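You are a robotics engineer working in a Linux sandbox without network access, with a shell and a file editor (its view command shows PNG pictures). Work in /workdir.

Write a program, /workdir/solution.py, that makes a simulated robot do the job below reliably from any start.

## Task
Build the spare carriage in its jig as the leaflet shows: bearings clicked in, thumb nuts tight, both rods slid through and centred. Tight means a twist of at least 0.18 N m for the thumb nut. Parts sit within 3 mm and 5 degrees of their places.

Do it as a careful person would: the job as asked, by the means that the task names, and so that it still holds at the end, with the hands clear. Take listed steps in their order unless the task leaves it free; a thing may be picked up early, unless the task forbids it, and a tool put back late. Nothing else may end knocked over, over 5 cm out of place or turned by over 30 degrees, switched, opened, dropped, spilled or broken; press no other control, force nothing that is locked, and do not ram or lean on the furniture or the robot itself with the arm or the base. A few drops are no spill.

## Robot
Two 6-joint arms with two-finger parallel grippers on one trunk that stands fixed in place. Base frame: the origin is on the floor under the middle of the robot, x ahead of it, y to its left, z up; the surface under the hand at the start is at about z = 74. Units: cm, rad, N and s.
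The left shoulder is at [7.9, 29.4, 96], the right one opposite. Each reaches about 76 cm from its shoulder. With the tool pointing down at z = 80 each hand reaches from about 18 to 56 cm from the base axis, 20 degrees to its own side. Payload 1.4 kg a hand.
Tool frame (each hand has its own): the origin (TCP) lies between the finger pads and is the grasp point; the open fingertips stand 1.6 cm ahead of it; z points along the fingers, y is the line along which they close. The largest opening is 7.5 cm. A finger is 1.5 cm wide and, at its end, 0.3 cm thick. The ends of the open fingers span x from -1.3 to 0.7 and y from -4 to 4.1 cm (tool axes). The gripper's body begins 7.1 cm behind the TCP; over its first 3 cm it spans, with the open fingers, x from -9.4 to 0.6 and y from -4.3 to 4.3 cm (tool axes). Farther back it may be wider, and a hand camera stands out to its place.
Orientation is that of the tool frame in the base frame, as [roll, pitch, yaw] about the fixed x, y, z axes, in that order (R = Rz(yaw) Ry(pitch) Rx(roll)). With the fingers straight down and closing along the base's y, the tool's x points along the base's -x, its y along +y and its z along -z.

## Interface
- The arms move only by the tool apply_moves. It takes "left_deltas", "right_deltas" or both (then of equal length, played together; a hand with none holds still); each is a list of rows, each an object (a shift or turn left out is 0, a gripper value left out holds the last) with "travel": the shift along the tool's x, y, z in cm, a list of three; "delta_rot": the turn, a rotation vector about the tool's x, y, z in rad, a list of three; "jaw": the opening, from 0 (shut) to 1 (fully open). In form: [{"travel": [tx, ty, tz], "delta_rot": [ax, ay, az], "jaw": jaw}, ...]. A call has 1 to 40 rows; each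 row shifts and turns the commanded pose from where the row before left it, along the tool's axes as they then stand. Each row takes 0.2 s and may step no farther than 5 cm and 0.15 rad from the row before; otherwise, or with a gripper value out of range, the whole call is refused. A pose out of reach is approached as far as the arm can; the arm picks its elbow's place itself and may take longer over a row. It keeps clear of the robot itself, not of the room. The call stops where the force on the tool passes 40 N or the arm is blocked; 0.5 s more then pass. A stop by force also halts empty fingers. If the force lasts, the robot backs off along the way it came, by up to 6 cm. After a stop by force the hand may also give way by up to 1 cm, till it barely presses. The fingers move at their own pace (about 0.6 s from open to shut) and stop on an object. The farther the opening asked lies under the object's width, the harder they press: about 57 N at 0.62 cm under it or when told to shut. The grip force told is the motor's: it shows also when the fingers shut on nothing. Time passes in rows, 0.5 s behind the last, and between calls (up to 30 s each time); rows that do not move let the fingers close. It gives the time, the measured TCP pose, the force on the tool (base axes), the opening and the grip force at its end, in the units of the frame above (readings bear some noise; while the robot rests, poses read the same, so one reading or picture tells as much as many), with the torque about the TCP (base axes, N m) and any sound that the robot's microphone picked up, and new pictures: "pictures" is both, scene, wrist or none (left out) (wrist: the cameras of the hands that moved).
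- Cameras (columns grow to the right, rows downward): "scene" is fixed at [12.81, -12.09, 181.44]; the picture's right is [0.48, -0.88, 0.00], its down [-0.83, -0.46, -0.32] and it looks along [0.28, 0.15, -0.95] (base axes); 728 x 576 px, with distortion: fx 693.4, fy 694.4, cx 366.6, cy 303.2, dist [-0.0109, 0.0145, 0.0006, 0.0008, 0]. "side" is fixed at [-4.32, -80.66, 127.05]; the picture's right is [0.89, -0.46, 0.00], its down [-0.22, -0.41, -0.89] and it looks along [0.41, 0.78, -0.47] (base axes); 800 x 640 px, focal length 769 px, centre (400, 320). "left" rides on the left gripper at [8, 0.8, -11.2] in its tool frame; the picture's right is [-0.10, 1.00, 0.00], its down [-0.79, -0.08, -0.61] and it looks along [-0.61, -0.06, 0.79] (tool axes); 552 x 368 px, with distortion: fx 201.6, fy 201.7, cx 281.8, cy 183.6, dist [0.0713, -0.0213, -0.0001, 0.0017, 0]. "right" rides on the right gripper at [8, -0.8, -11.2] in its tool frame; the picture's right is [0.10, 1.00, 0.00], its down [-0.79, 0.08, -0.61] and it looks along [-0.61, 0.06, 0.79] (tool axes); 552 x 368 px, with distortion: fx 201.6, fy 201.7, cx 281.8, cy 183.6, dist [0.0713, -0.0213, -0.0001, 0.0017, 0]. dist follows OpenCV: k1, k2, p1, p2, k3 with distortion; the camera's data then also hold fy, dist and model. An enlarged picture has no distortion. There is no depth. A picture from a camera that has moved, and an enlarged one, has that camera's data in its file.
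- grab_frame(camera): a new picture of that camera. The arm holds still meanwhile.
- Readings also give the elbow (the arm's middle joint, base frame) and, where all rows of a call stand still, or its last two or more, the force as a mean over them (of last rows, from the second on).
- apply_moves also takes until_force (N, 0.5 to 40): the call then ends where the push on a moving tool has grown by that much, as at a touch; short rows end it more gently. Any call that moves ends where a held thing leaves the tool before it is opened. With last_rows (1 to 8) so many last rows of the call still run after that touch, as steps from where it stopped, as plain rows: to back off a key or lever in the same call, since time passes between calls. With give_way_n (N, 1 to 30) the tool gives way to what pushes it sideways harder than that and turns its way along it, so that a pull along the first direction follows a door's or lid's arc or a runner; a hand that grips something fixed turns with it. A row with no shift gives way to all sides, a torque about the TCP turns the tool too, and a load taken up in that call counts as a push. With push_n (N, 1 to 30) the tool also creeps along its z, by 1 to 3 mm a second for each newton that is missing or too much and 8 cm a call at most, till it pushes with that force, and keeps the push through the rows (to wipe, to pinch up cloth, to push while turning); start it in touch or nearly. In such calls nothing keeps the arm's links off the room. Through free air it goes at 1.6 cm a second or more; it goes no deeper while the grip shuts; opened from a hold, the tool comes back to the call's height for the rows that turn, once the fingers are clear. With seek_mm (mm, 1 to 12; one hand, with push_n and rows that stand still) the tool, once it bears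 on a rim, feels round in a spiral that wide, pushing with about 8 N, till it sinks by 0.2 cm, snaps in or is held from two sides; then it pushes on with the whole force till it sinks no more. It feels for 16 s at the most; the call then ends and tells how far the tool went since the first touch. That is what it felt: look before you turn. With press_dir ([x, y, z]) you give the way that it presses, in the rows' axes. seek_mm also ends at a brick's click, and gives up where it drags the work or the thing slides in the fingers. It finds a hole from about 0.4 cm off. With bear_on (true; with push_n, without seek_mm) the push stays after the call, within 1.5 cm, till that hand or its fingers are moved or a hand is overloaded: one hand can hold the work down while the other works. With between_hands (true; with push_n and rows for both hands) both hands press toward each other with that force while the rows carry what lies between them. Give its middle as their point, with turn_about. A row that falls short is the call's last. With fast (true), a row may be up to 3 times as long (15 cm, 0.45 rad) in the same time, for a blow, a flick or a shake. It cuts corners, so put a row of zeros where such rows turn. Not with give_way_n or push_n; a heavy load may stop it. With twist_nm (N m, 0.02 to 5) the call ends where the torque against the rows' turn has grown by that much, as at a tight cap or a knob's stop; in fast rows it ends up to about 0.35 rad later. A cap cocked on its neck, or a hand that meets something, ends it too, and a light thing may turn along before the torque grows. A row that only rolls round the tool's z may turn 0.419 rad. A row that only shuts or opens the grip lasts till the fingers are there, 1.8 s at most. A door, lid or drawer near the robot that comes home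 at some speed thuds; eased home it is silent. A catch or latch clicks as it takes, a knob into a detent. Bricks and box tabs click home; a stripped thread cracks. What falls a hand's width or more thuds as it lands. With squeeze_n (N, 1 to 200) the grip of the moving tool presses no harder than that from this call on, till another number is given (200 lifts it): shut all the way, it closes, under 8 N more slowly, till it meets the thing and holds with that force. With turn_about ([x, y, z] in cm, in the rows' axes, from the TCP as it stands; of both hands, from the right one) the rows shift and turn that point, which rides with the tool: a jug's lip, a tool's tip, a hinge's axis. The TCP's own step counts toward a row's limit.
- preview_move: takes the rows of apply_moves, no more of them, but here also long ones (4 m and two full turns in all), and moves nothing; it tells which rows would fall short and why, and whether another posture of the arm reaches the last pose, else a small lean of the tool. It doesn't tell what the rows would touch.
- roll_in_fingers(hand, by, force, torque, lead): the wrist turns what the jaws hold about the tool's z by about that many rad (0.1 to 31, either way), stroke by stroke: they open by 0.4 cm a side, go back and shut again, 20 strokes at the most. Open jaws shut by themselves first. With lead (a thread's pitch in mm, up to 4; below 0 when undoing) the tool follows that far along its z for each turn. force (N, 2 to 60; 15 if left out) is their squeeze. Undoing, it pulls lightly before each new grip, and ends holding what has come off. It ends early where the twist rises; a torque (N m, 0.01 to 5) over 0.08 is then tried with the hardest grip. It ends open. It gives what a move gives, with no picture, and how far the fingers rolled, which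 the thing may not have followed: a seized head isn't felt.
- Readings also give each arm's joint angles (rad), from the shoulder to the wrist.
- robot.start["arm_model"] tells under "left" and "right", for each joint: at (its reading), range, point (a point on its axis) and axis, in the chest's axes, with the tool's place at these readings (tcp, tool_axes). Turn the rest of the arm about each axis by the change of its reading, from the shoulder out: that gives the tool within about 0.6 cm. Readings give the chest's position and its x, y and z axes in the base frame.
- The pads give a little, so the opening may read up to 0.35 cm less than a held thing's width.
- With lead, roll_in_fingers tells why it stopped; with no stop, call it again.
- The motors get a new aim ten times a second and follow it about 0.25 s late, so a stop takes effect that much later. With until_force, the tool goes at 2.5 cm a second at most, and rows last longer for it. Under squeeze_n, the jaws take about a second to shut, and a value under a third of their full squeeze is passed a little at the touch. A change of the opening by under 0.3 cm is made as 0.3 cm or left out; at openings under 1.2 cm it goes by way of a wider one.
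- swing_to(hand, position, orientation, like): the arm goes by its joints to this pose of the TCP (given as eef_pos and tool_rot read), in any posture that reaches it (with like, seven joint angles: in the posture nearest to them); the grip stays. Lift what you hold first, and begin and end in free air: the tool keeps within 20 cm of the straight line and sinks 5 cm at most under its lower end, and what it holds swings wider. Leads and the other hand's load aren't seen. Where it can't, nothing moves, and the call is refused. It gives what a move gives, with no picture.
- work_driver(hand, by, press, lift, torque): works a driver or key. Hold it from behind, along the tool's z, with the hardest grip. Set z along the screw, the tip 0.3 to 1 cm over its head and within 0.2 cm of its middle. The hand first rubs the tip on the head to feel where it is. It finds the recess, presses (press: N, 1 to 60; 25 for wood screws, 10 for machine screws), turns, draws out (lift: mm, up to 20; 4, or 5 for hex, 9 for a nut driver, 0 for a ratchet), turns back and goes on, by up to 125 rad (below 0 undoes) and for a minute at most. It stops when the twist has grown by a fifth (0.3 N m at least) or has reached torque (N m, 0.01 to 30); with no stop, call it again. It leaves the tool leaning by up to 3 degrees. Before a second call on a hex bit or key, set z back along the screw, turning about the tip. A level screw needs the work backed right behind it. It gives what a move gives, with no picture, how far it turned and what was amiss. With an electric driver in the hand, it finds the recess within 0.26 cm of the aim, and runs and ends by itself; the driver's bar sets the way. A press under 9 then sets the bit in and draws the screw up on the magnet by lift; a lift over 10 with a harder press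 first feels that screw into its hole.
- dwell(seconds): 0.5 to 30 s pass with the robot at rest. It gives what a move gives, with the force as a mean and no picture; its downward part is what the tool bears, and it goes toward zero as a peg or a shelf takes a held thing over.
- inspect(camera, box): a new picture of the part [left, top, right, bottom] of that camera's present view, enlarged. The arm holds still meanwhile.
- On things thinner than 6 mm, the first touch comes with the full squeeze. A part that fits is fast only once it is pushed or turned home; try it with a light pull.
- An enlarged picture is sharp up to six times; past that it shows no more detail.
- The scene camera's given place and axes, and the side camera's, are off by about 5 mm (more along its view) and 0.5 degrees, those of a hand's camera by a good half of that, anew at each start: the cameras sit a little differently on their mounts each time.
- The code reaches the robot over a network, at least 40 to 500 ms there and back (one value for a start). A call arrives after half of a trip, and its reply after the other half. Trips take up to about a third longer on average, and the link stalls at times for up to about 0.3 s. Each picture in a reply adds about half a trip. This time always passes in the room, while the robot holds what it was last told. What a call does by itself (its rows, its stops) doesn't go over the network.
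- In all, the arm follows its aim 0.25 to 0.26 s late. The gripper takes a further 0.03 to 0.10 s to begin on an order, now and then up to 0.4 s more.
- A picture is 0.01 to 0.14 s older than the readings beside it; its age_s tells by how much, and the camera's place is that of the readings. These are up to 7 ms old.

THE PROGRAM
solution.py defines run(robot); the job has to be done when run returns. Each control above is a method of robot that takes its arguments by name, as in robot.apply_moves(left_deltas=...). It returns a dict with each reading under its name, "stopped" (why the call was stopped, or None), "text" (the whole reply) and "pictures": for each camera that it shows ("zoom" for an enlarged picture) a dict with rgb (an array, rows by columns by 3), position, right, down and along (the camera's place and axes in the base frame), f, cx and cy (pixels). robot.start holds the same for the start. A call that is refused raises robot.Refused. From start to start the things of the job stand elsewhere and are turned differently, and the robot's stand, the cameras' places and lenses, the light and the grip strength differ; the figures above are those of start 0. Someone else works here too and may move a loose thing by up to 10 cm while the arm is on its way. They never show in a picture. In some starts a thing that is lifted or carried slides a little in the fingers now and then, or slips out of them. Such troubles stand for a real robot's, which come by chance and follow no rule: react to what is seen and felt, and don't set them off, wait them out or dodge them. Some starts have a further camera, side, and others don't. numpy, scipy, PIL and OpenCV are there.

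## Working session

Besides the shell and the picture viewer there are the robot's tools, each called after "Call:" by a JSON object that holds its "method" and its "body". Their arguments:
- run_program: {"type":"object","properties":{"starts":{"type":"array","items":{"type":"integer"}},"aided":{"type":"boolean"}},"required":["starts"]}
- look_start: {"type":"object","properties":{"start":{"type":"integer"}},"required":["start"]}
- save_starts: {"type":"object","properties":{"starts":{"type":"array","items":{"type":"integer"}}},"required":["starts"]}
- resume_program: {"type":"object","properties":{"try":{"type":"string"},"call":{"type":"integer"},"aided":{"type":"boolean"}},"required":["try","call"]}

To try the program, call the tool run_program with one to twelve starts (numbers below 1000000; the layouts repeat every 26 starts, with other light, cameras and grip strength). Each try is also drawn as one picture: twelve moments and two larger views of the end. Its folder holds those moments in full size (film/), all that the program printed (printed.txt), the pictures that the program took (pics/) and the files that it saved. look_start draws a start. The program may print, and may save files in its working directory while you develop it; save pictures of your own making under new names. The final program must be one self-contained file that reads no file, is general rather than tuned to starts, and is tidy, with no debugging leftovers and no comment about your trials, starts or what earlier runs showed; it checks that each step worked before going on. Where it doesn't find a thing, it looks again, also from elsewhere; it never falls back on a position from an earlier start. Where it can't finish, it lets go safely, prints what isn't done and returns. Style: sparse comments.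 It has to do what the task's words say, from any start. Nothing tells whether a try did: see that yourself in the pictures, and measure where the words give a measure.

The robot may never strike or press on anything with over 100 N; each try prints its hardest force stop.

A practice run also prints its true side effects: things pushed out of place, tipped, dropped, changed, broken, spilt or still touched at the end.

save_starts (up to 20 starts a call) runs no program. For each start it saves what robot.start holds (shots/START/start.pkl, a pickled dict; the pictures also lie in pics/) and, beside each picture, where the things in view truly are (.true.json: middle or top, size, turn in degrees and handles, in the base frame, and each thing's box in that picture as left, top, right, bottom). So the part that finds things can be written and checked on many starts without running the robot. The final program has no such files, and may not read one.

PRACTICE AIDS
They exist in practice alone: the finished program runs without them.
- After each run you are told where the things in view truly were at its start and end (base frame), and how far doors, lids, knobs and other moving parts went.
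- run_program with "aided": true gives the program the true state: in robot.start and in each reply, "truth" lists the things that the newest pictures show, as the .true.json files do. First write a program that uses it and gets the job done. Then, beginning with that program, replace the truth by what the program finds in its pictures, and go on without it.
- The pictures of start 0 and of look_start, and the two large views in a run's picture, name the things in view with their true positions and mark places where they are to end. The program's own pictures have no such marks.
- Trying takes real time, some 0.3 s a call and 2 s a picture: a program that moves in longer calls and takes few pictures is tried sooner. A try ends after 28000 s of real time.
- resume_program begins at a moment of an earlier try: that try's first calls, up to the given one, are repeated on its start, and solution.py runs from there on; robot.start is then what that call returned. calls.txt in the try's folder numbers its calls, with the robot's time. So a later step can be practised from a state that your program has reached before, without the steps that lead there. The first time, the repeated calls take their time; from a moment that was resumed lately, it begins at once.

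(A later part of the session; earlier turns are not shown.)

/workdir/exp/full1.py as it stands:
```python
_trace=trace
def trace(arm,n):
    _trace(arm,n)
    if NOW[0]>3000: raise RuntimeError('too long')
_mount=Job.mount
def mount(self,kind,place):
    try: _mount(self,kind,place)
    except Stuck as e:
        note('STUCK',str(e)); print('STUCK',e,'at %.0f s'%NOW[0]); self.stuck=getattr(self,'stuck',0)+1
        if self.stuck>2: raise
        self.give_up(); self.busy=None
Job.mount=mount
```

```bash
cd /workdir && wc src/*.py exp/dbg0.py exp/full1.py exp/r2.py && cat mk.sh && cat src/d_arm.py
```

```text
   163    775   5409 src/a_geom.py
   295   1897  14407 src/b_vision.py
   105    804   5493 src/c_models.py
   295   1916  15423 src/d_arm.py
   372   2523  19322 src/e_find.py
   164    997   7363 src/f_plan.py
   371   2538  20249 src/g_bench.py
   338   2164  17872 src/h_fetch.py
   451   2561  22915 src/i_job.py
    81    314   4760 exp/dbg0.py
    12     29    391 exp/full1.py
    73    475   3790 exp/r2.py
  2720  16993 137394 total
#!/bin/bash
# mk.sh [run-folder call] [extra.py]
cd /workdir; cat src/*.py exp/dbg0.py tools/refine.py tools/dbg.py tools/load.py > /tmp/lib.py
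cat src/*.py exp/dbg0.py > solution.py
if [ -d "$1" ]; then python - "$1" "$2" >> solution.py <<'P'
import sys,pickle,base64,zlib
S=pickle.load(open(sys.argv[1]+'/states.pkl','rb')); c=int(sys.argv[2])
print('import base64,zlib\nRESUME=(%d,pickle.loads(zlib.decompress(base64.b64decode(%r))))'%(c,base64.b64encode(zlib.compress(pickle.dumps(S[c])))))
P
shift; shift; fi
for f in "$@"; do cat $f >> solution.py; done


# ---------------------------------------------------------------- one arm

GAINS = vec(80, 80, 80, 10, 10, 10)                       # N m per rad
DRAG = vec(0.005, 0.028, 0.018, 0.023, 0.017, 0.014)      # how far friction holds a joint back
SLACK = vec(3.0, 2.2, 0.4, 0.9, 3.3, 2.1) / 1000          # play between a motor and its link
GRAIN = vec(0.6, 0.8, 1.0, 1.2, 1.5, 3.0) / 1000          # smaller steps are not made
JITTER = 0.08                                             # cm by which each command comes out differently
# What the motors' readings miss (joint offsets, sag under weight, the stand's place): mean and spread.
USUAL = np.r_[np.zeros(6), -0.008, -0.003, -0.016, 0, np.zeros(3)]
UNKNOWN = np.r_[0.03, 0.025, 0.025, 0.04, 0.04, 0.05, 0.005, 0.005, 0.006, 0.006, 2.0, 2.0, 0.7]
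JOINTS = np.arange(6)
SPARE = 0.55                                              # cm of reach; a straighter elbow misreads forces


class Setback(Exception):
    """A step went wrong and has to be tried anew."""


class Stuck(Exception):
    """The job can't be carried on."""


def twist(a, b):
    """The shift and turn that take pose a to pose b."""
    return np.r_[b.p - a.p, rotvec(b.R @ a.R.T)]


class Arm:
    """Commands joint angles through the tool's rows, ahead of the joints by their friction."""

    def __init__(self, robot, side):
        self.robot, self.side, self.sign = robot, side, 1 if side == "left" else -1
        points = robot.start["arm_model"][side]["point"]
        self.kin = Kinematics(side, vec(*points[0][:2], points[1][2]) + np.round(robot.start["chest position"], 1))
        self.q, self.play = np.delete(robot.start[side + "_joint angles"], 2), np.zeros(6)
        self.heard = ""
        self.read(robot.start)
        self.lens = robot.start["pictures"][side]
        first = Picture(self.lens)
        self.mount = self.eye = self.reading.inv() @ first.pose
        self.looks, self.tint = 1, table_tint(first, vec(-0.16, -0.2))
        self.errors, self.spread, self.trim = USUAL, np.diag(UNKNOWN ** 2), Pose()
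        self.drag = np.array([DRAG, 0 * DRAG, -DRAG])
        self.jaw, self.held, self.hold, self.gripped = OPENING, None, Pose(), 0.0
        self.resume()

    def read(self, reply):
        self.reading = Pose(Rotation.from_euler("xyz", reply[self.side + "_tool_rot"]).as_matrix(),
                            reply[self.side + "_eef_pos"])
        self.follow(self.sharpen(np.delete(reply[self.side + "_joint angles"], 2), self.reading, 0.035, 0.0018))
        self.width, self.stopped = reply[self.side + "_grip_width"], reply["stopped"]
        self.reply = reply
        self.heard += reply.get("heard") or ""

    def sharpen(self, q, pose, shift, turn):
        J, W = self.kin.jacobian(q), stiffness(shift, turn)
        return q + np.linalg.solve(J.T @ W @ J + np.eye(6) / 0.002 ** 2, J.T @ W @ twist(self.kin.forward(q), pose))

    def follow(self, q):
        self.q, self.play = q, np.clip(self.play + q - self.q, -SLACK, SLACK)

    def links(self):
        return self.q - self.play

    def resume(self):
        """Commands the arm to where it stands; the errors of the calls since then add up."""
        self.aim, here = self.q.copy(), self.kin.forward(self.q)
        with contextlib.suppress(self.robot.Refused):
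            self.read(self.robot.swing_to(hand=self.side, position=here.p.tolist(),
                                          orientation=Rotation.from_matrix(here.R).as_euler("xyz").tolist()))
        self.way, self.load, self.calls = np.zeros(6, int), np.zeros(6), 0

    def bend(self, q, errors):
        pose, points, axes = self.kin.chain(q)
        masses = np.array([points[2], points[3], pose([-4.4, 0, -12])])
        levers = [(masses[min(j - 1, 2):] - points[j]).sum(0) for j in range(1, 5)]
        weight = [a[0] * r[1] - a[1] * r[0] for a, r in zip(axes[1:5], levers)]
        return errors[:6] + np.r_[0, errors[6:10] * weight / vec(60, 40, 12, 5), 0]

    def model(self, q, errors):
        return self.kin.forward(q + self.bend(q, errors)).moved(errors[10:])

    def pose(self, q=None):
        return self.trim @ self.model(self.links() if q is None else q, self.errors)

    def solve(self, pose):
        """Link angles at which the tool has this pose, and the room left to the arm's limits."""
        bent, reach = self.kin.inverse((self.trim.inv() @ pose).moved(-self.errors[10:]))
        if reach < 0:
            return bent, reach
        q = bent - self.bend(bent, self.errors)
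        straight = (UPPER + FORE) * (1 - math.cos(max(0.0, q[2] - ELBOW_SET) / 2))
        return q, min(reach, straight, 10 * float(np.min(np.minimum(q - LIMITS[:, 0], LIMITS[:, 1] - q))) - 0.3)

    def reachable(self, pose, margin=SPARE):
        """The pose, drawn toward the shoulder as far as the arm needs."""
        for _ in range(40):
            q, spare = self.solve(pose)
            if spare > margin or q[2] > 0.7:
                break
            pose = pose.moved(min(0.5, margin - spare + 0.05) * unit((self.kin.base - pose.p) * (1, 1, 0)))
        return pose

    def holds(self):
        return self.width > self.gripped - 0.45

    def split(self, a, b):
        """The way between two sets of joint angles, in steps that a row may take."""
        shift, turn = self.kin.forward(a).gap(self.kin.forward(b))
        if shift < 4.8 and turn < 0.145 and np.abs(b - a).max() < 0.3:
            return [b]
        return self.split(a, (a + b) / 2) + self.split((a + b) / 2, b)

    def send(self, aims, **options):
        """Runs through these commanded joint angles, a row for each."""
        aims = np.clip(aims, LIMITS[:, 0] + vec(0, 0, ELBOW_SET, 0, 0, 0) + 0.005, LIMITS[:, 1] - 0.005)
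        steps = [q for a, b in zip([self.aim, *aims], aims) for q in self.split(a, b)]
        for first in range(0, len(steps), 40):
            poses = [self.kin.forward(q) for q in [self.aim] + steps[first:first + 40]]
            rows = [{"travel": d.p.tolist(), "delta_rot": rotvec(d.R).tolist(), "jaw": self.jaw / OPENING}
                    for d in (a.inv() @ b for a, b in zip(poses, poses[1:]))]
            self.read(self.robot.apply_moves(**{self.side + "_deltas": rows}, **options))
            self.aim, stopped, self.calls = steps[first + len(rows) - 1], self.stopped, self.calls + 1
            trace(self, len(rows))  #DBG
            if stopped:
                self.resume()
            if self.held and not self.holds():
                raise Setback("the " + self.held.kind.name + " slipped out")
            if stopped:
                raise Setback(stopped)

    def glide(self, goals, force=None, free=True, rest=1, push=False, **options):
        """Moves the links through these angles, ending with this force (N) on what the tool touches."""
        free = free and force is None and not self.load.any()
        if free and len(goals) > 3 and self.calls > 18:
            self.resume()
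        at, fresh = self.links(), np.zeros(6, bool)
        aim = self.q + (self.drag[0] + self.drag[2]) / 2
        before, load = self.load, np.zeros(6)
        if force is not None:
            load = self.kin.jacobian(goals[-1])[:3].T @ force / 100 / GAINS
        aims, start = [], self.q
        for i, goal in enumerate(goals):
            moves = np.abs(goal - at) > GRAIN
            self.way = np.where(moves, np.sign(goal - at), self.way).astype(int)
            at, fresh = np.where(moves, goal, at), fresh | moves
            aim = np.where(moves, goal + self.way * SLACK + self.drag[1 - self.way, JOINTS], aim)
            if push:
                load = self.kin.jacobian(goal)[:3].T @ force / 100 / GAINS
            aims.append(aim + before + (load - before) * min(1, (i + 1) / (2 if push else len(goals))))
            self.follow(np.where(moves & (np.abs(goal - goals[-1]) > 0.03), goal + self.way * SLACK, self.q))
        self.load = load
        self.send(aims + aims[-1:] * rest, **options)
        if free and fresh.any():
            self.feel(np.flatnonzero(fresh), np.abs(self.q - start) < GRAIN / 2)

    def feel(self, moved, stuck):
        """Learns, from how far the moved joints stayed behind, how much they have to be led."""
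        way, usual = self.way[moved], DRAG[moved]
        surprise = (self.aim - self.q + 0.002 * self.way * stuck)[moved] - self.drag[1 - way, moved]
        if np.abs(surprise).max() > 0.06:
            note('SURPRISE', moved, np.round(surprise, 3).tolist(), self.q)  #DBG
            return self.resume()
        jitter, change = JITTER * np.linalg.pinv(self.kin.jacobian(self.aim))[moved, :3], np.diag((0.3 * usual) ** 2)
        drag = self.drag[1 - way, moved] + change @ np.linalg.solve(1.55 * change + jitter @ jitter.T, surprise)
        bound = np.minimum(usual + 0.002, 0.025)
        self.drag[1 - way, moved] = way * usual + np.clip(drag - way * usual, -bound, bound)

    def press(self, force, rows=4):
        """Presses with this force on what the tool touches, from the posture in which it stands."""
        load = self.kin.jacobian(self.links())[:3].T @ force / 100 / GAINS
        before, aim = self.aim, self.q + load + DRAG * np.clip(load / DRAG, -1, 1)
        self.load = aim - self.q
        self.send([before + (aim - before) * min(1, (i + 1) / rows) for i in range(rows + 1)])

    def easiest(self, force):
        """A push that presses down with this force, leaning as far as it takes to spare the wrist."""
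        J = self.kin.jacobian(self.links())[:3, 3:].T
        lean = np.r_[np.linalg.lstsq(J[:, :2], J[:, 2], rcond=None)[0], 0]
        pushes = [force * (unit(lean) * min(norm(lean), math.tan(skew * RAD)) - UP) for skew in range(12, 31)]
        return next((push for push in pushes if np.abs(J @ push).max() < 105), pushes[-1])

    def sweep(self, a, b, step=3.5):
        """Joint angles from a to b, easing off toward the end."""
        shift, angle = self.kin.forward(a).gap(self.kin.forward(b))
        n = math.ceil(1.4 * max(shift / step, angle / 0.11, np.abs(b - a).max() / 0.15)) + 1
        return [a + (b - a) * s * s * (3 - 2 * s) for s in np.arange(1, n + 1) / n]

    def line(self, a, b, step=1.0):
        """Joint angles along the straight way between two poses."""
        shift, angle = a.gap(b)
        n = max(1, math.ceil(1.3 * max(shift / step, angle / (0.06 * step))))
        return [self.solve(a.toward(b, math.sin(s * math.pi / 2)))[0] for s in np.arange(1, n + 1) / n]

    def arc(self, start, angle, centre):
        """Joint angles that turn the tool from a pose about the upright through a point."""
        pace = np.r_[0.3, 0.7, np.ones(max(0, math.ceil(abs(angle) / 0.13) - 2)), 0.7, 0.3]
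        return [self.solve(start.turned(angle * s * UP, centre))[0] for s in np.cumsum(pace) / pace.sum()]

    def move(self, pose, step=1.0, **options):
        self.glide(self.line(self.pose(), pose, step), **options)

    def miss(self, pose, point):
        """What a point of the tool still lacks of its place at this pose."""
        return pose(point) - self.pose()(point)

    def settle(self, pose, point, near=0.035, tries=4):
        """Brings a point of the tool to its place, moving as few joints as will do."""
        for _ in range(tries):
            here, J = self.pose(), self.kin.jacobian(self.links())
            J[:3] += np.cross(J[3:].T, here.R @ point).T
            weight = 1 / vec(0.02, 0.02, 0.04, 0.006, 0.006, 0.006)
            error = np.r_[self.miss(pose, point), rotvec(pose.R @ here.R.T)] * weight
            if norm(error[:3]) < near / 0.02 and norm(error[3:]) < 3:
                return
            J, choices = J * weight[:, None], []
            for used in itertools.product((False, True), repeat=6):
                step = np.linalg.lstsq(J * used, error, rcond=1e-6)[0]
                step *= np.abs(step) > GRAIN
                noise = GRAIN * np.where(step * self.way < 0, 2.0, 0.6) * (step != 0)
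                choices.append((norm(error - J @ step) ** 2 + norm(J * noise) ** 2, step))
            step = min(choices, key=lambda c: c[0])[1]
            if not step.any():
                return
            self.glide([self.links() + step])

    def open(self, width):
        self.held, self.jaw = None, min(width, OPENING)
        self.send([self.aim])

    def shut(self, force):
        self.jaw = 0.0
        self.send([self.aim] * 2, squeeze_n=force)

    def camera(self):
        return self.pose() @ self.eye

    def box(self, points, zoom):
        """The part of the camera's view that holds these points."""
        lens, local = self.lens, self.camera().inv()(points)
        n = local[:, :2] / np.maximum(local[:, 2:], 1)
        r = np.minimum(np.sum(n * n, 1, keepdims=True), 2.5)
        uv = lens["f"] * n * (1 + lens["dist"][0] * r + lens["dist"][1] * r * r) + [lens["cx"], lens["cy"]]
        size = vec(*lens["rgb"].shape[1::-1])
        lo, hi = np.clip(uv.min(0), 0, size), np.clip(uv.max(0), 0, size)
        half = size / 2 * np.clip(((hi - lo) / size).max(), 1 / zoom, 1)
        middle = np.clip((lo + hi) / 2, half, size - half)
        return np.r_[middle - half, middle + half]

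    def look(self, box):
        reply = self.robot.inspect(camera=self.side, box=np.round(box).astype(int).tolist())
        pic = Picture(reply["pictures"]["zoom"])
        self.heard += reply.get("heard") or ""
        self.looks += 1
        self.mount = self.mount.toward(self.reading.inv() @ pic.pose, 1 / max(self.looks, 12))
        self.follow(self.sharpen(self.q, pic.pose @ self.mount.inv(), 0.008, 0.0004))
        pic.pose, pic.links, pic.tint = self.camera(), self.links(), self.tint
        pic.hand = finger_solids(self.width), self.eye.inv()
        keep(self, pic)  #DBG
        return pic

    def look_at(self, points, zoom=6.0):
        return self.look(self.box(points, zoom))

    def find_fingers(self):
        """Measures where the camera sits on the gripper."""
        solids, nominal = finger_solids(self.width), self.mount.inv()
        pic = self.look_at(self.pose()(np.vstack([s.corners for s in solids[:4]])))
        fit = Fit([pic], solids, slide(pic, solids, nominal, (), 25), stiffness(0.3, 0.003), prior=nominal)
        if fit.support > 0.7:
            self.eye = fit.pose.inv()
        return fit.support > 0.7

    def expect(self, place):
        """A fixed thing's pose before the camera, its change with the arm's errors, and its spread."""
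        seen = lambda errors: (self.model(self.links(), errors) @ self.eye).inv() @ place
        pose = seen(self.errors)
        H = np.array([twist(pose, seen(self.errors + d)) for d in 1e-4 * np.eye(len(UNKNOWN))]).T / 1e-4
        return pose, H, H @ self.spread @ H.T

    def learn(self, place, fit):
        """Corrects the arm's model by a fitted view of a thing whose place is known."""
        noise = np.linalg.inv(fit.information) + np.linalg.inv(stiffness(0.12, 0.003))
        before = self.errors
        for _ in range(2):
            pose, H, spread = self.expect(place)
            gain = self.spread @ H.T @ np.linalg.inv(spread + noise)
            self.errors = before + gain @ (twist(pose, fit.pose) + H @ (self.errors - before))
        self.spread = self.spread - gain @ H @ self.spread

    def anchor(self, place, seen):
        """Trims the model, for moves close by, so that a thing seen at this pose is at its place."""
        self.trim = place @ (self.camera() @ seen).inv() @ self.trim
```

```bash
cd /workdir && cat src/i_job.py
```

```text
# ---------------------------------------------------------------- building

# The leaflet's steps, in the carriage's axes.
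STEPS = ([(BEARING, Pose(ALONG, clip)) for clip in CLIPS]
         + [(IDLER, Pose(p=[x, y, 1.0])) for x, y, _ in PINS]
         + [(SPACER, Pose(p=[x, y, 1.0])) for x, y, _ in STUDS]
         + [(COVER, Pose(p=[0, 0, 2.25]))]
         + [(NUT, Pose(p=[x, y, 3.15])) for x, y, _ in STUDS]
         + [(ROD, Pose(ALONG, [x, 0, 1.05])) for x in (4.2, -4.2)])
TIGHT = 0.38         # N m as read: the twist asked for, the wrist's friction and a margin
FIRM = 0.22          # N m as read: more than a running nut takes


class Job(Fetcher):
    def aligned(self, arm, seat):
        """The tool's pose with the held thing at its seat, turned no more than that needs."""
        if arm.held.kind is not COVER:
            spin = twist(seat, arm.pose() @ arm.hold)[3:] @ seat.R[:, 2]
            seat = seat.turned(np.clip(spin, -0.04, 0.04) * seat.R[:, 2])
        return seat @ arm.hold.inv()

    def register(self, arm, guide):
        """Measures the held thing and the carriage from where the hand stands; guide: the points that matter."""
        kind, held = arm.held.kind, (arm.pose() @ arm.hold)(arm.held.kind.points * 1.15)
        close = arm.look_at(guide if kind is ROD else np.vstack([held, guide]), kind.zoom)
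        wide = arm.look_at(self.jig(footprint(0 * UP, 7.5)))
        self.measure_held(arm, close)
        pose = arm.camera().inv() @ self.jig
        fit = Fit([wide, close], self.assembly(), pose, stiffness(0.25, 0.006), self.occluders(arm, close) + [(STAND, pose)],
                  reaches=(9, 5, 2.5))
        note('register', fit.support, fit.count, (arm.camera() @ fit.pose)(self.jig.inv()(guide.mean(0))) - guide.mean(0), twist(self.jig, arm.camera() @ fit.pose)[3:] * 57); snap('reg', fit, [wide, close])  #DBG
        if fit.support > 0.55:
            arm.anchor(self.jig, fit.pose)

    def line_up(self, arm, seat):
        """Brings the held thing just above its guide; gives the tool's pose with the thing seated."""
        entry = ENTRY[arm.held.kind]
        for _ in range(3):
            self.register(arm, footprint(seat.p + (entry - 1) * UP, 1.2, 0.6))
            tool = self.aligned(arm, seat)
            miss = arm.miss(tool.moved(entry * UP), arm.hold.p)
            note('line up', miss)  #DBG
            if norm(miss[:2]) < 0.35:
                break
            if miss[2] > -0.3:
                self.rise(arm, miss[2] + 1.2, 0.5)
            arm.move(tool.moved((entry + 1.2) * UP), 0.5)
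        arm.move(tool.moved((entry + 0.5) * UP), 0.5)
        return tool

    def hover(self, arm, seat):
        entry = ENTRY[arm.held.kind]
        self.travel(arm, seat.moved((3.5 + max(entry, 1.6)) * UP) @ arm.hold.inv())
        self.sight(arm)
        self.measure_held(arm)
        arm.move(self.aligned(arm, seat).moved((entry + 1.6) * UP), 1.0)

    def lay_in(self, arm, seat):
        """Lowers a bearing onto its clip; where it stands on the clip's end, tries anew."""
        self.hover(arm, seat)
        for more in (True, True, False):
            tool = self.line_up(arm, seat)
            arm.settle(tool.moved(0.9 * UP), arm.hold.p, 0.08)
            arm.move(tool.moved(0.45 * UP), 0.3, free=False)
            arm.settle(tool.moved(0.45 * UP), arm.hold.p, 0.12, 2)
            arm.move(tool, 0.3, free=False)
            miss = arm.miss(tool, arm.hold.p)
            note('on clip', miss)  #DBG
            if miss[2] > (-0.3 if more else -0.7) and norm(miss[:2]) < (0.25 if more else 0.6):
                return True
            arm.move(tool.moved(1.4 * UP), 0.5, free=False)
        self.rise(arm, 3, 1.0)
        if self.seen_at(arm, BEARING, seat, (0, 0.2)):
            self.things.append(Thing(BEARING, seat, 2))
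        return False

    def feel_in(self, arm, mouth, point, way, along, span, depth):
        """Rubs a point of the held thing to and fro over its guide's mouth; tells whether it sinks in."""
        stops, lead = [-arm.miss(mouth, point)], 0.15
        sign = math.copysign(1, stops[0] @ along)
        for aside in (0, 0, 0.1, -0.1, 0.2, -0.2, None):
            here, sinks, sign = stops[-1], np.array(stops) @ way, -sign
            note('  feel', aside, float(sinks[-1]), float(here @ along), float(here @ cross(way, along)), 'lead', float(lead), arm.reply[arm.side + '_ft_force'])  #DBG
            if sinks[-1] > min(depth, sinks.min() + 0.8 * depth):
                return norm(cross(here, way)) < 0.55
            if aside is None:
                return arm.held.kind is NUT and sinks[-1] > 0.1 and np.ptp(np.array(stops[-3:]) @ along) < 0.2
            goal = sign * (span + lead) * along + aside * cross(way, along) + sinks[-1] * way
            path = np.linspace(here, goal, 2 + int(norm(goal - here) / 0.12))[1:]
            arm.glide([arm.solve(mouth.moved(shift))[0] for shift in path], 3.0 * way, push=True)
            stops.append(-arm.miss(mouth, point))
            lead = np.clip(lead + 0.8 * (span - sign * stops[-1] @ along), 0, 0.6)

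    def slip_on(self, arm, seat):
        """Lowers a bored thing over its pin or studs."""
        self.hover(arm, seat)
        kind, entry = arm.held.kind, ENTRY[arm.held.kind]
        out = unit((seat.p - arm.kin.base) * (1, 1, 0))
        for yaw in (0, 0.015, -0.015):
            tool = self.line_up(arm, seat).turned(yaw * UP, seat.p)
            foot, mouth = arm.hold.p - arm.pose().R[2] * kind.half, tool.moved(entry * UP)
            arm.settle(mouth.moved(0.3 * UP), foot, 0.05)
            note('lined', arm.miss(mouth.moved(0.3 * UP), foot))  #DBG
            arm.move(mouth.moved(-0.8 * UP), 0.25, free=False)
            if self.feel_in(arm, mouth, foot, -UP, out, 0.28, 0.33):
                if kind is NUT:
                    self.turn(arm, seat.p, -0.9)
                    arm.press(0 * UP, 2)
                else:
                    arm.move(Pose(arm.pose().R, vec(*arm.pose().p[:2], tool.p[2] + 0.1)), 0.5, free=False)
                    note('down', arm.miss(tool, foot))  #DBG
                return True
            arm.press(0 * UP, 2)
            arm.move(arm.pose().moved(1.2 * UP), 0.5, free=False)
        self.rise(arm, 3, 1.0)
        return False

    def thread(self, arm, seat):
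        """Slides the held rod through the first bearing and into the second."""
        axis, tip = seat.R[:, 2], lambda: arm.hold(10 * UP)
        at = lambda depth: self.aligned(arm, seat).moved((depth - ENTRY[ROD]) * axis)
        self.travel(arm, seat.moved(-(ENTRY[ROD] + 3) * axis + 5 * UP) @ arm.hold.inv())
        self.sight(arm)
        self.measure_held(arm)
        arm.move(arm.reachable(at(-3)), 1.0)
        for up in (0, 0, 0.2, -0.2, 0.4):
            for _ in range(3):
                arm.move(at(-1.4), 0.6)
                self.register(arm, footprint(seat.p - 5.3 * axis, 1.6))
                note('line up', arm.miss(at(-1.4), tip()), twist(arm.pose(), at(-1.4))[3:] * 57)  #DBG
                if norm(arm.miss(at(-1.4), tip())) < 0.5:
                    break
            mouth = at(0).moved(up * UP)
            arm.move(mouth.moved(-0.6 * axis), 0.4)
            arm.settle(mouth.moved(-0.5 * axis), tip(), 0.05)
            note('lined', up, arm.miss(mouth.moved(-0.5 * axis), tip()))  #DBG
            arm.move(mouth.moved(1.2 * axis), 0.3, free=False)
            if self.feel_in(arm, mouth, tip(), axis, UP, 0.3, 0.75):
                lack = cross(axis, arm.miss(at(1.2), tip())) / norm(tip())
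                arm.hold = arm.pose().inv() @ (arm.pose() @ arm.hold).turned(lack, arm.pose()(TIP))
                self.feed(arm, seat, -ROD_SHORT, 0.4)
                return True
            arm.press(0 * UP, 2)
            arm.move(arm.pose().moved((arm.miss(mouth, tip()) @ axis - 1.2) * axis), 0.5, free=False)
        arm.move(arm.reachable(at(-3)), 0.6)
        self.rise(arm, 4, 1.0)
        return False

    def feed(self, arm, line, target, near):
        """Slides the held rod in its bearings to this offset, in short pushes; stirs it where it sticks."""
        axis, lag, stir = line.R[:, 2], 0.1, 0.0
        offset = lambda: ((arm.pose() @ arm.hold).p - line.p) @ axis
        with contextlib.suppress(Setback):
            for _ in range(24):
                start = offset()
                rest = target - start
                if abs(rest) < near or stir > 0.05 or self.heard("pop"):
                    break
                step, tool = math.copysign(min(abs(rest) + lag, 1.3), rest), self.aligned(arm, line).moved(-0.05 * UP)
                ways = [line.R @ level(0.6 * i) * stir * min(1, i / 4, (19 - i) / 4) for i in range(20 if stir else 3)]
                arm.glide([arm.solve(tool.moved((start + step * min(1, (i + 1) / 3)) * axis).turned(way, line.p - 3.6 * axis))[0]
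                           for i, way in enumerate(ways)], free=False)
                made = (offset() - start) * np.sign(step)
                note('fed', float(offset()), 'step', float(step), 'made', float(made), 'stir', stir, arm.miss(tool.moved(offset() * axis), TIP), np.round(arm.aim - arm.q, 3).tolist())  #DBG
                lag = np.clip(abs(step) - made, 0, 1) if made < abs(rest) else 0.7 * lag
                stir = stir + 0.012 if abs(step) > 1 and made < min(0.45, abs(rest) / 2) else 0.0
            arm.press(0 * UP, 2)

    def bring(self, kind, place):
        """Fetches a thing, puts it on its guide and lets go; gives it, or None if it didn't go on."""
        arm, seat = self.fetch(kind, place)
        if not arm:
            return self.lodged(kind, place)
        checkpoint(self, 'held', arm=arm.side, seat=seat)  #DBG
        if not {BEARING: self.lay_in, ROD: self.thread}.get(kind, self.slip_on)(arm, seat):
            self.set_down(arm, place)
            return None
        return self.let_go(arm)

    def lose(self, thing):
        """Forgets a thing that isn't where it was put, and looks for it close by."""
        self.things.remove(thing)
        self.look_around(self.busy, thing.pose.p, 8)

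    def check(self, thing, place):
        """Looks whether a thing has slid down to its seat."""
        for enough in (0.6, 0.42):
            seen = self.seen_at(self.busy, thing.kind, place, (0, 0.5, 1.0), enough)
            if seen and seen.p[2] < place.p[2] + 0.4:
                return True
            self.rise(self.busy, 1.5)
            self.sight(self.busy)
        if seen:
            thing.pose = seen
        else:
            self.lose(thing)
        return False

    def click(self, thing, place):
        """Presses a bearing home with the shut fingertips, till it snaps."""
        room, point, choices = self.room(thing), vec(0.3, 0, 2.27), []
        for arm, yaw, tilt in itertools.product(self.arms, (0, -15, 15, -30, 30), TILTS[TILTS > 0]):
            R = self.jig.R @ tool_axes(yaw * RAD, tilt)
            tool = Pose(R, place.p - R @ point)
            ease = room.ease(arm, tool, (0.0,), lift=2.5)
            if ease is not None:
                far = norm(place.p - arm.kin.base)
                choices.append((ease - 0.5 * tilt - 0.01 * abs(yaw) - 0.5 * (arm is not self.busy) - 0.2 * max(0, far - 54), arm, tool))
        snapped = lambda: self.heard("snap")
        for _ in range(2):
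            seen = self.seen_at(self.busy, BEARING, place, (0, 0.4))
            thing.pose = seen or place
            if snapped() or not choices or seen and (abs(seen.R[2, 2]) > 0.075 or norm((seen.p - place.p)[:2]) > 0.4):
                break
            _, arm, tool = best(choices)
            note('click', arm.side, math.degrees(math.acos(-tool.R[2, 2])), float(norm(place.p - arm.kin.base)))  #DBG
            self.travel(arm, tool.moved(3.5 * UP), 0.0)
            self.sight(arm)
            arm.move(tool.moved(0.8 * UP))
            arm.settle(tool.moved(0.7 * UP), point, 0.1, 3)
            arm.move(tool.moved(0.1 * UP), 0.3, free=False)
            with contextlib.suppress(Setback):
                for force in (6, 14, 16, 18, 20, 22, 24, 26):
                    arm.press(arm.easiest(force), 3)
                    note('press', force, arm.heard, arm.miss(tool, point), arm.reply[arm.side + '_ft_force'], arm.aim - arm.q)  #DBG
                    if snapped():
                        break
            arm.press(0 * UP, 3)
            self.rise(arm, 4)
            if snapped():
                break
        return snapped()

    def reseat(self, place):
        """Presses home again a bearing that was heard to leave its clip."""
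        if self.heard("pop"):
            self.listen()
            for bearing in sorted((t for t in self.things if t.kind is BEARING and t.mounted), key=lambda t: norm(t.pose.p - place.p))[:2]:
                seat, bearing.mounted = bearing.pose, False
                snapped = self.click(bearing, seat)
                bearing.pose, bearing.mounted = seat, True
                if snapped:
                    return
            raise Stuck("a bearing has come out of its clip")

    def turning(self, room, arm, centres):
        """The tilt and the range of headings that give the longest clockwise stroke on a nut."""
        out = centres[0] - arm.kin.base
        headings, choices = math.atan2(out[1], out[0]) + np.arange(100, -101, -10) * RAD, []
        for tilt in np.arange(0, 46, 5) * RAD:
            free = [all(room.ease(arm, nut_grip(c, heading, tilt), (3.6,), 0.25, 2, 1.3) is not None for c in centres)
                    for heading in headings]
            runs, n = ndimage.label(free)
            for k in range(n):
                span = headings[runs == k + 1]
                choices.append((span[0] - span[-1] - 1.5 * tilt, arm, tilt, span[0], span[-1]))
        return best(choices)

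    def turn(self, arm, centre, angle):
        """Turns the gripped nut about its stud, bearing down on it all the while; tells whether it then resists."""
        start, resists = arm.pose(), True
        with contextlib.suppress(Setback):
            arm.glide(arm.arc(start, angle, centre), -3.0 * UP, push=True)
            resists = arm.reply[arm.side + "_moment"][2] > FIRM
        note('turn', float(angle), resists, 'did', twist(start, arm.pose())[3:], 'at', arm.pose()(start.inv()(centre)) - centre, arm.reply[arm.side + '_moment'], float(arm.width))  #DBG
        return resists

    def tighten(self, arm, centre):
        """Turns the gripped nut on in small steps; tells whether it then bears the full twist."""
        start, twists = arm.pose(), []
        for step in range(1, 15):
            with contextlib.suppress(Setback):
                arm.glide([arm.solve(start.turned(-0.04 * step * UP, centre))[0]], -2.0 * UP, push=True)
            twists.append(arm.reply[arm.side + "_moment"][2])
            if np.sum(np.array(twists) > TIGHT) == 3 or step > 3 and max(twists[-2:]) < FIRM:
                break
        note('tighten', np.array(twists))  #DBG
        return np.sum(np.array(twists) > TIGHT) >= 2

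    def close_on(self, arm, tool):
        for _ in range(3):
            if arm.pose().gap(tool)[0] > 0.6:
                arm.move(tool, 0.5)
            arm.settle(tool, TIP, 0.15, 2)
            if norm(arm.miss(tool, TIP)) < 0.3:
                break
            arm.resume()
        arm.shut(45)
        note('regrip', arm.miss(tool, TIP), float(arm.width))  #DBG

    def screw_down(self, nut, place):
        """Runs a nut down its stud, stroke by stroke, and tightens it."""
        room = self.room(nut, *self.loose(CARRIAGE))
        plans = [self.turning(room, a, [place.p, place.p + 0.6 * UP]) for a in self.arms]
        if not any(plans):
            raise Stuck("the nut can't be turned")
        _, arm, tilt, first, last = best([(p[0] + 0.4 * (p[1] is self.busy), *p[1:]) for p in plans if p])
        note('strokes', arm.side, math.degrees(tilt), math.degrees(first), math.degrees(last))  #DBG
        height, near, misses = min(nut.pose.p[2] - place.p[2], 0.7), False, 0
        self.travel(arm, nut_grip(place.p, first, tilt).moved(4 * UP), 3.8)
        self.sight(arm)
        arm.move(nut_grip(place.p, first, tilt).moved(2 * UP))
        for _ in range(math.ceil(75 / (first - last))):
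            seen = self.seen_at(arm, NUT, place, (height, height + 0.3, height - 0.3))
            height = np.clip(seen.p[2] - place.p[2] if seen else height - 0.02 * (first - last), 0, 1.2)
            nut.pose = place.moved(height * UP)
            self.close_on(arm, nut_grip(nut.pose.p, first, tilt))
            misses = misses + 1 if arm.width < 2 else 0
            tight = not misses and near and self.tighten(arm, nut.pose.p)
            heading = lambda: (first + last) / 2 + twist(nut_grip(nut.pose.p, (first + last) / 2, tilt), arm.pose())[5]
            if not misses and not tight:
                near = self.turn(arm, nut.pose.p, last - heading()) or height < 0.15
            arm.press(0 * UP, 2)
            arm.open(3.8)
            if tight or misses > (1 if seen else 0):
                self.rise(arm, 4, 1.0)
                if not tight and not seen:
                    self.lose(nut)
                return tight
            now = heading()
            arm.glide(arm.arc(nut_grip(nut.pose.p, now, tilt), first - now, nut.pose.p))
        raise Stuck("a nut does not get tight")

    def shift_rod(self, rod, place):
        """Takes a rod in the bearings by one end and slides it to the middle."""
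        room, choices, stroke = self.room(rod), [], place.p - rod.pose.p
        for arm, grip in itertools.product(self.arms, rod_grips(rod, (5, 20, 35), (18.4,))):
            eases = []
            for share in np.linspace(0, 1, 2 + int(norm(stroke) / 1.5)):
                eases.append(room.ease(arm, grip.tool.moved(share * stroke), (2.2, 0.8), lift=2.5))
                if eases[-1] is None:
                    break
            else:
                choices.append((min(eases) - 0.3 * grip.cost + 0.5 * (arm is self.busy), arm, grip.tool))
        if not choices:
            raise Stuck("a rod's end can't be reached")
        _, arm, tool = best(choices)
        note('shift', arm.side, tool.R[:, 2], stroke)  #DBG
        self.travel(arm, tool.moved(3.5 * UP), 2.2)
        self.sight(arm)
        arm.move(tool.moved(1.8 * UP))
        arm.settle(tool.moved(1.7 * UP), TIP, 0.12, 3)
        arm.move(tool, 0.5, free=False)
        self.sight(arm)
        arm.settle(tool, TIP, 0.12, 3)
        note('at grip', arm.miss(tool, TIP))  #DBG
        arm.shut(30)
        note('shut', float(arm.width))  #DBG
        if arm.width > 0.4:
            line = Pose(about(place.R[:, 2] * np.sign(place.R[:, 2] @ (rod.pose.p - tool.p))), place.p)
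            arm.held, arm.gripped, arm.hold = rod, arm.width, arm.pose().inv() @ Pose(line.R, rod.pose.p)
            self.feed(arm, line, 0.0, 0.07)
            self.let_go(arm, 1.0)
        self.rise(arm, 4, 1.0)

    def rod_ends(self, arm, pose, span):
        """How far those ends of a rod in the bearings that are seen clearly lie from this pose."""
        shifts = []
        for end in (-1, 1):
            pic = arm.look_at(footprint(pose(10 * end * UP), span + 0.6))
            others = [pic.hand, (STAND + self.assembly(), pic.pose.inv() @ self.jig)]
            shift, clearness = rod_end([pic], pic.pose.inv() @ pose, others, end, span)
            note('  end', end, span, float(shift), float(clearness))  #DBG
            shifts += [shift] * bool(clearness > 32 / span ** 2 and abs(shift) < span - 0.1)
        return shifts

    def rod_offset(self, place, guess):
        """How far along its axis a rod in the bearings is seen from centred, or None."""
        arm, looks = self.busy, 0
        for tilt, height in ((15, 6.5), (25, 9), (35, 7), (20, 7.5), (10, 10), (45, 9), (5, 8), (30, 11)):
            view = arm.reachable(Pose(self.jig.R @ tool_axes(0, tilt * RAD), place.p + height * UP))
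            if arm.solve(view)[1] > 0.05:
                self.travel(arm, view, 0.0)
                self.sight(arm)
                looks += 1
                shifts = self.rod_ends(arm, place @ Pose(p=guess * UP), 2.0)
                if len(shifts) == 2 and np.ptp(shifts) < 0.5 or len(shifts) == 1 and looks > 2:
                    return guess + np.mean(shifts)
                if not shifts:
                    guess += np.mean(self.rod_ends(arm, place @ Pose(p=guess * UP), 8.0) or [-guess])
        return None

    def centre(self, rod, place):
        """Slides a rod through its bearings till both ends stand out alike."""
        believed = lambda: (rod.pose.p - place.p) @ place.R[:, 2]
        offset = believed()
        for _ in range(5):
            rod.pose = place @ Pose(p=offset * UP)
            self.reseat(place)
            self.shift_rod(rod, place)
            self.reseat(place)
            offset = self.rod_offset(place, believed())
            note('offset', offset)  #DBG
            if offset is None:
                self.things.remove(rod)
                return False
            if abs(offset) < 0.16:
                break
        if abs(offset) > 0.3:
            raise Stuck("a rod could not be centred")
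        return True

    def mount(self, kind, place):
        finish, thing = {BEARING: self.click, NUT: self.screw_down, ROD: self.centre}.get(kind, self.check), None
        stopped = False
        self.listen()
        for _ in range(10):
            try:
                if stopped:
                    stopped = False
                    self.recover()
                thing = thing or self.bring(kind, place)
                if thing:
                    self.rise(self.busy, 4, 1.0)
                    checkpoint(self, 'let go', thing=thing)  #DBG
                    if finish(thing, place):
                        thing.pose, thing.mounted = place, True
                        return
                    note('NOT DONE', kind.name)  #DBG
                thing = None
            except Setback as setback:
                note('SETBACK', str(setback))  #DBG
                stopped = True
        raise Stuck("the " + kind.name + " could not be put in")

    def build(self):
        self.survey()
        for kind, pose in STEPS:
            self.mount(kind, self.jig @ pose)
        self.park(self.busy)

    def give_up(self):
        """Sets down what a hand holds, and takes the hands away."""
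        if self.busy:
            self.recover()
            if self.busy.held:
                self.set_down(self.busy, self.jig)
            self.park(self.busy)


def run(robot):
    job = Job(robot)
    try:
        job.build()
    except (Stuck, Setback, robot.Refused) as trouble:
        lacking = ", ".join(f"{job.lacking(kind)} x {kind.name}" for kind in COUNTS if job.lacking(kind))
        print(f"Stopped: {trouble}. Not in place: {lacking or 'nothing'}.")
        with contextlib.suppress(Stuck, Setback, robot.Refused):
            job.give_up()
```

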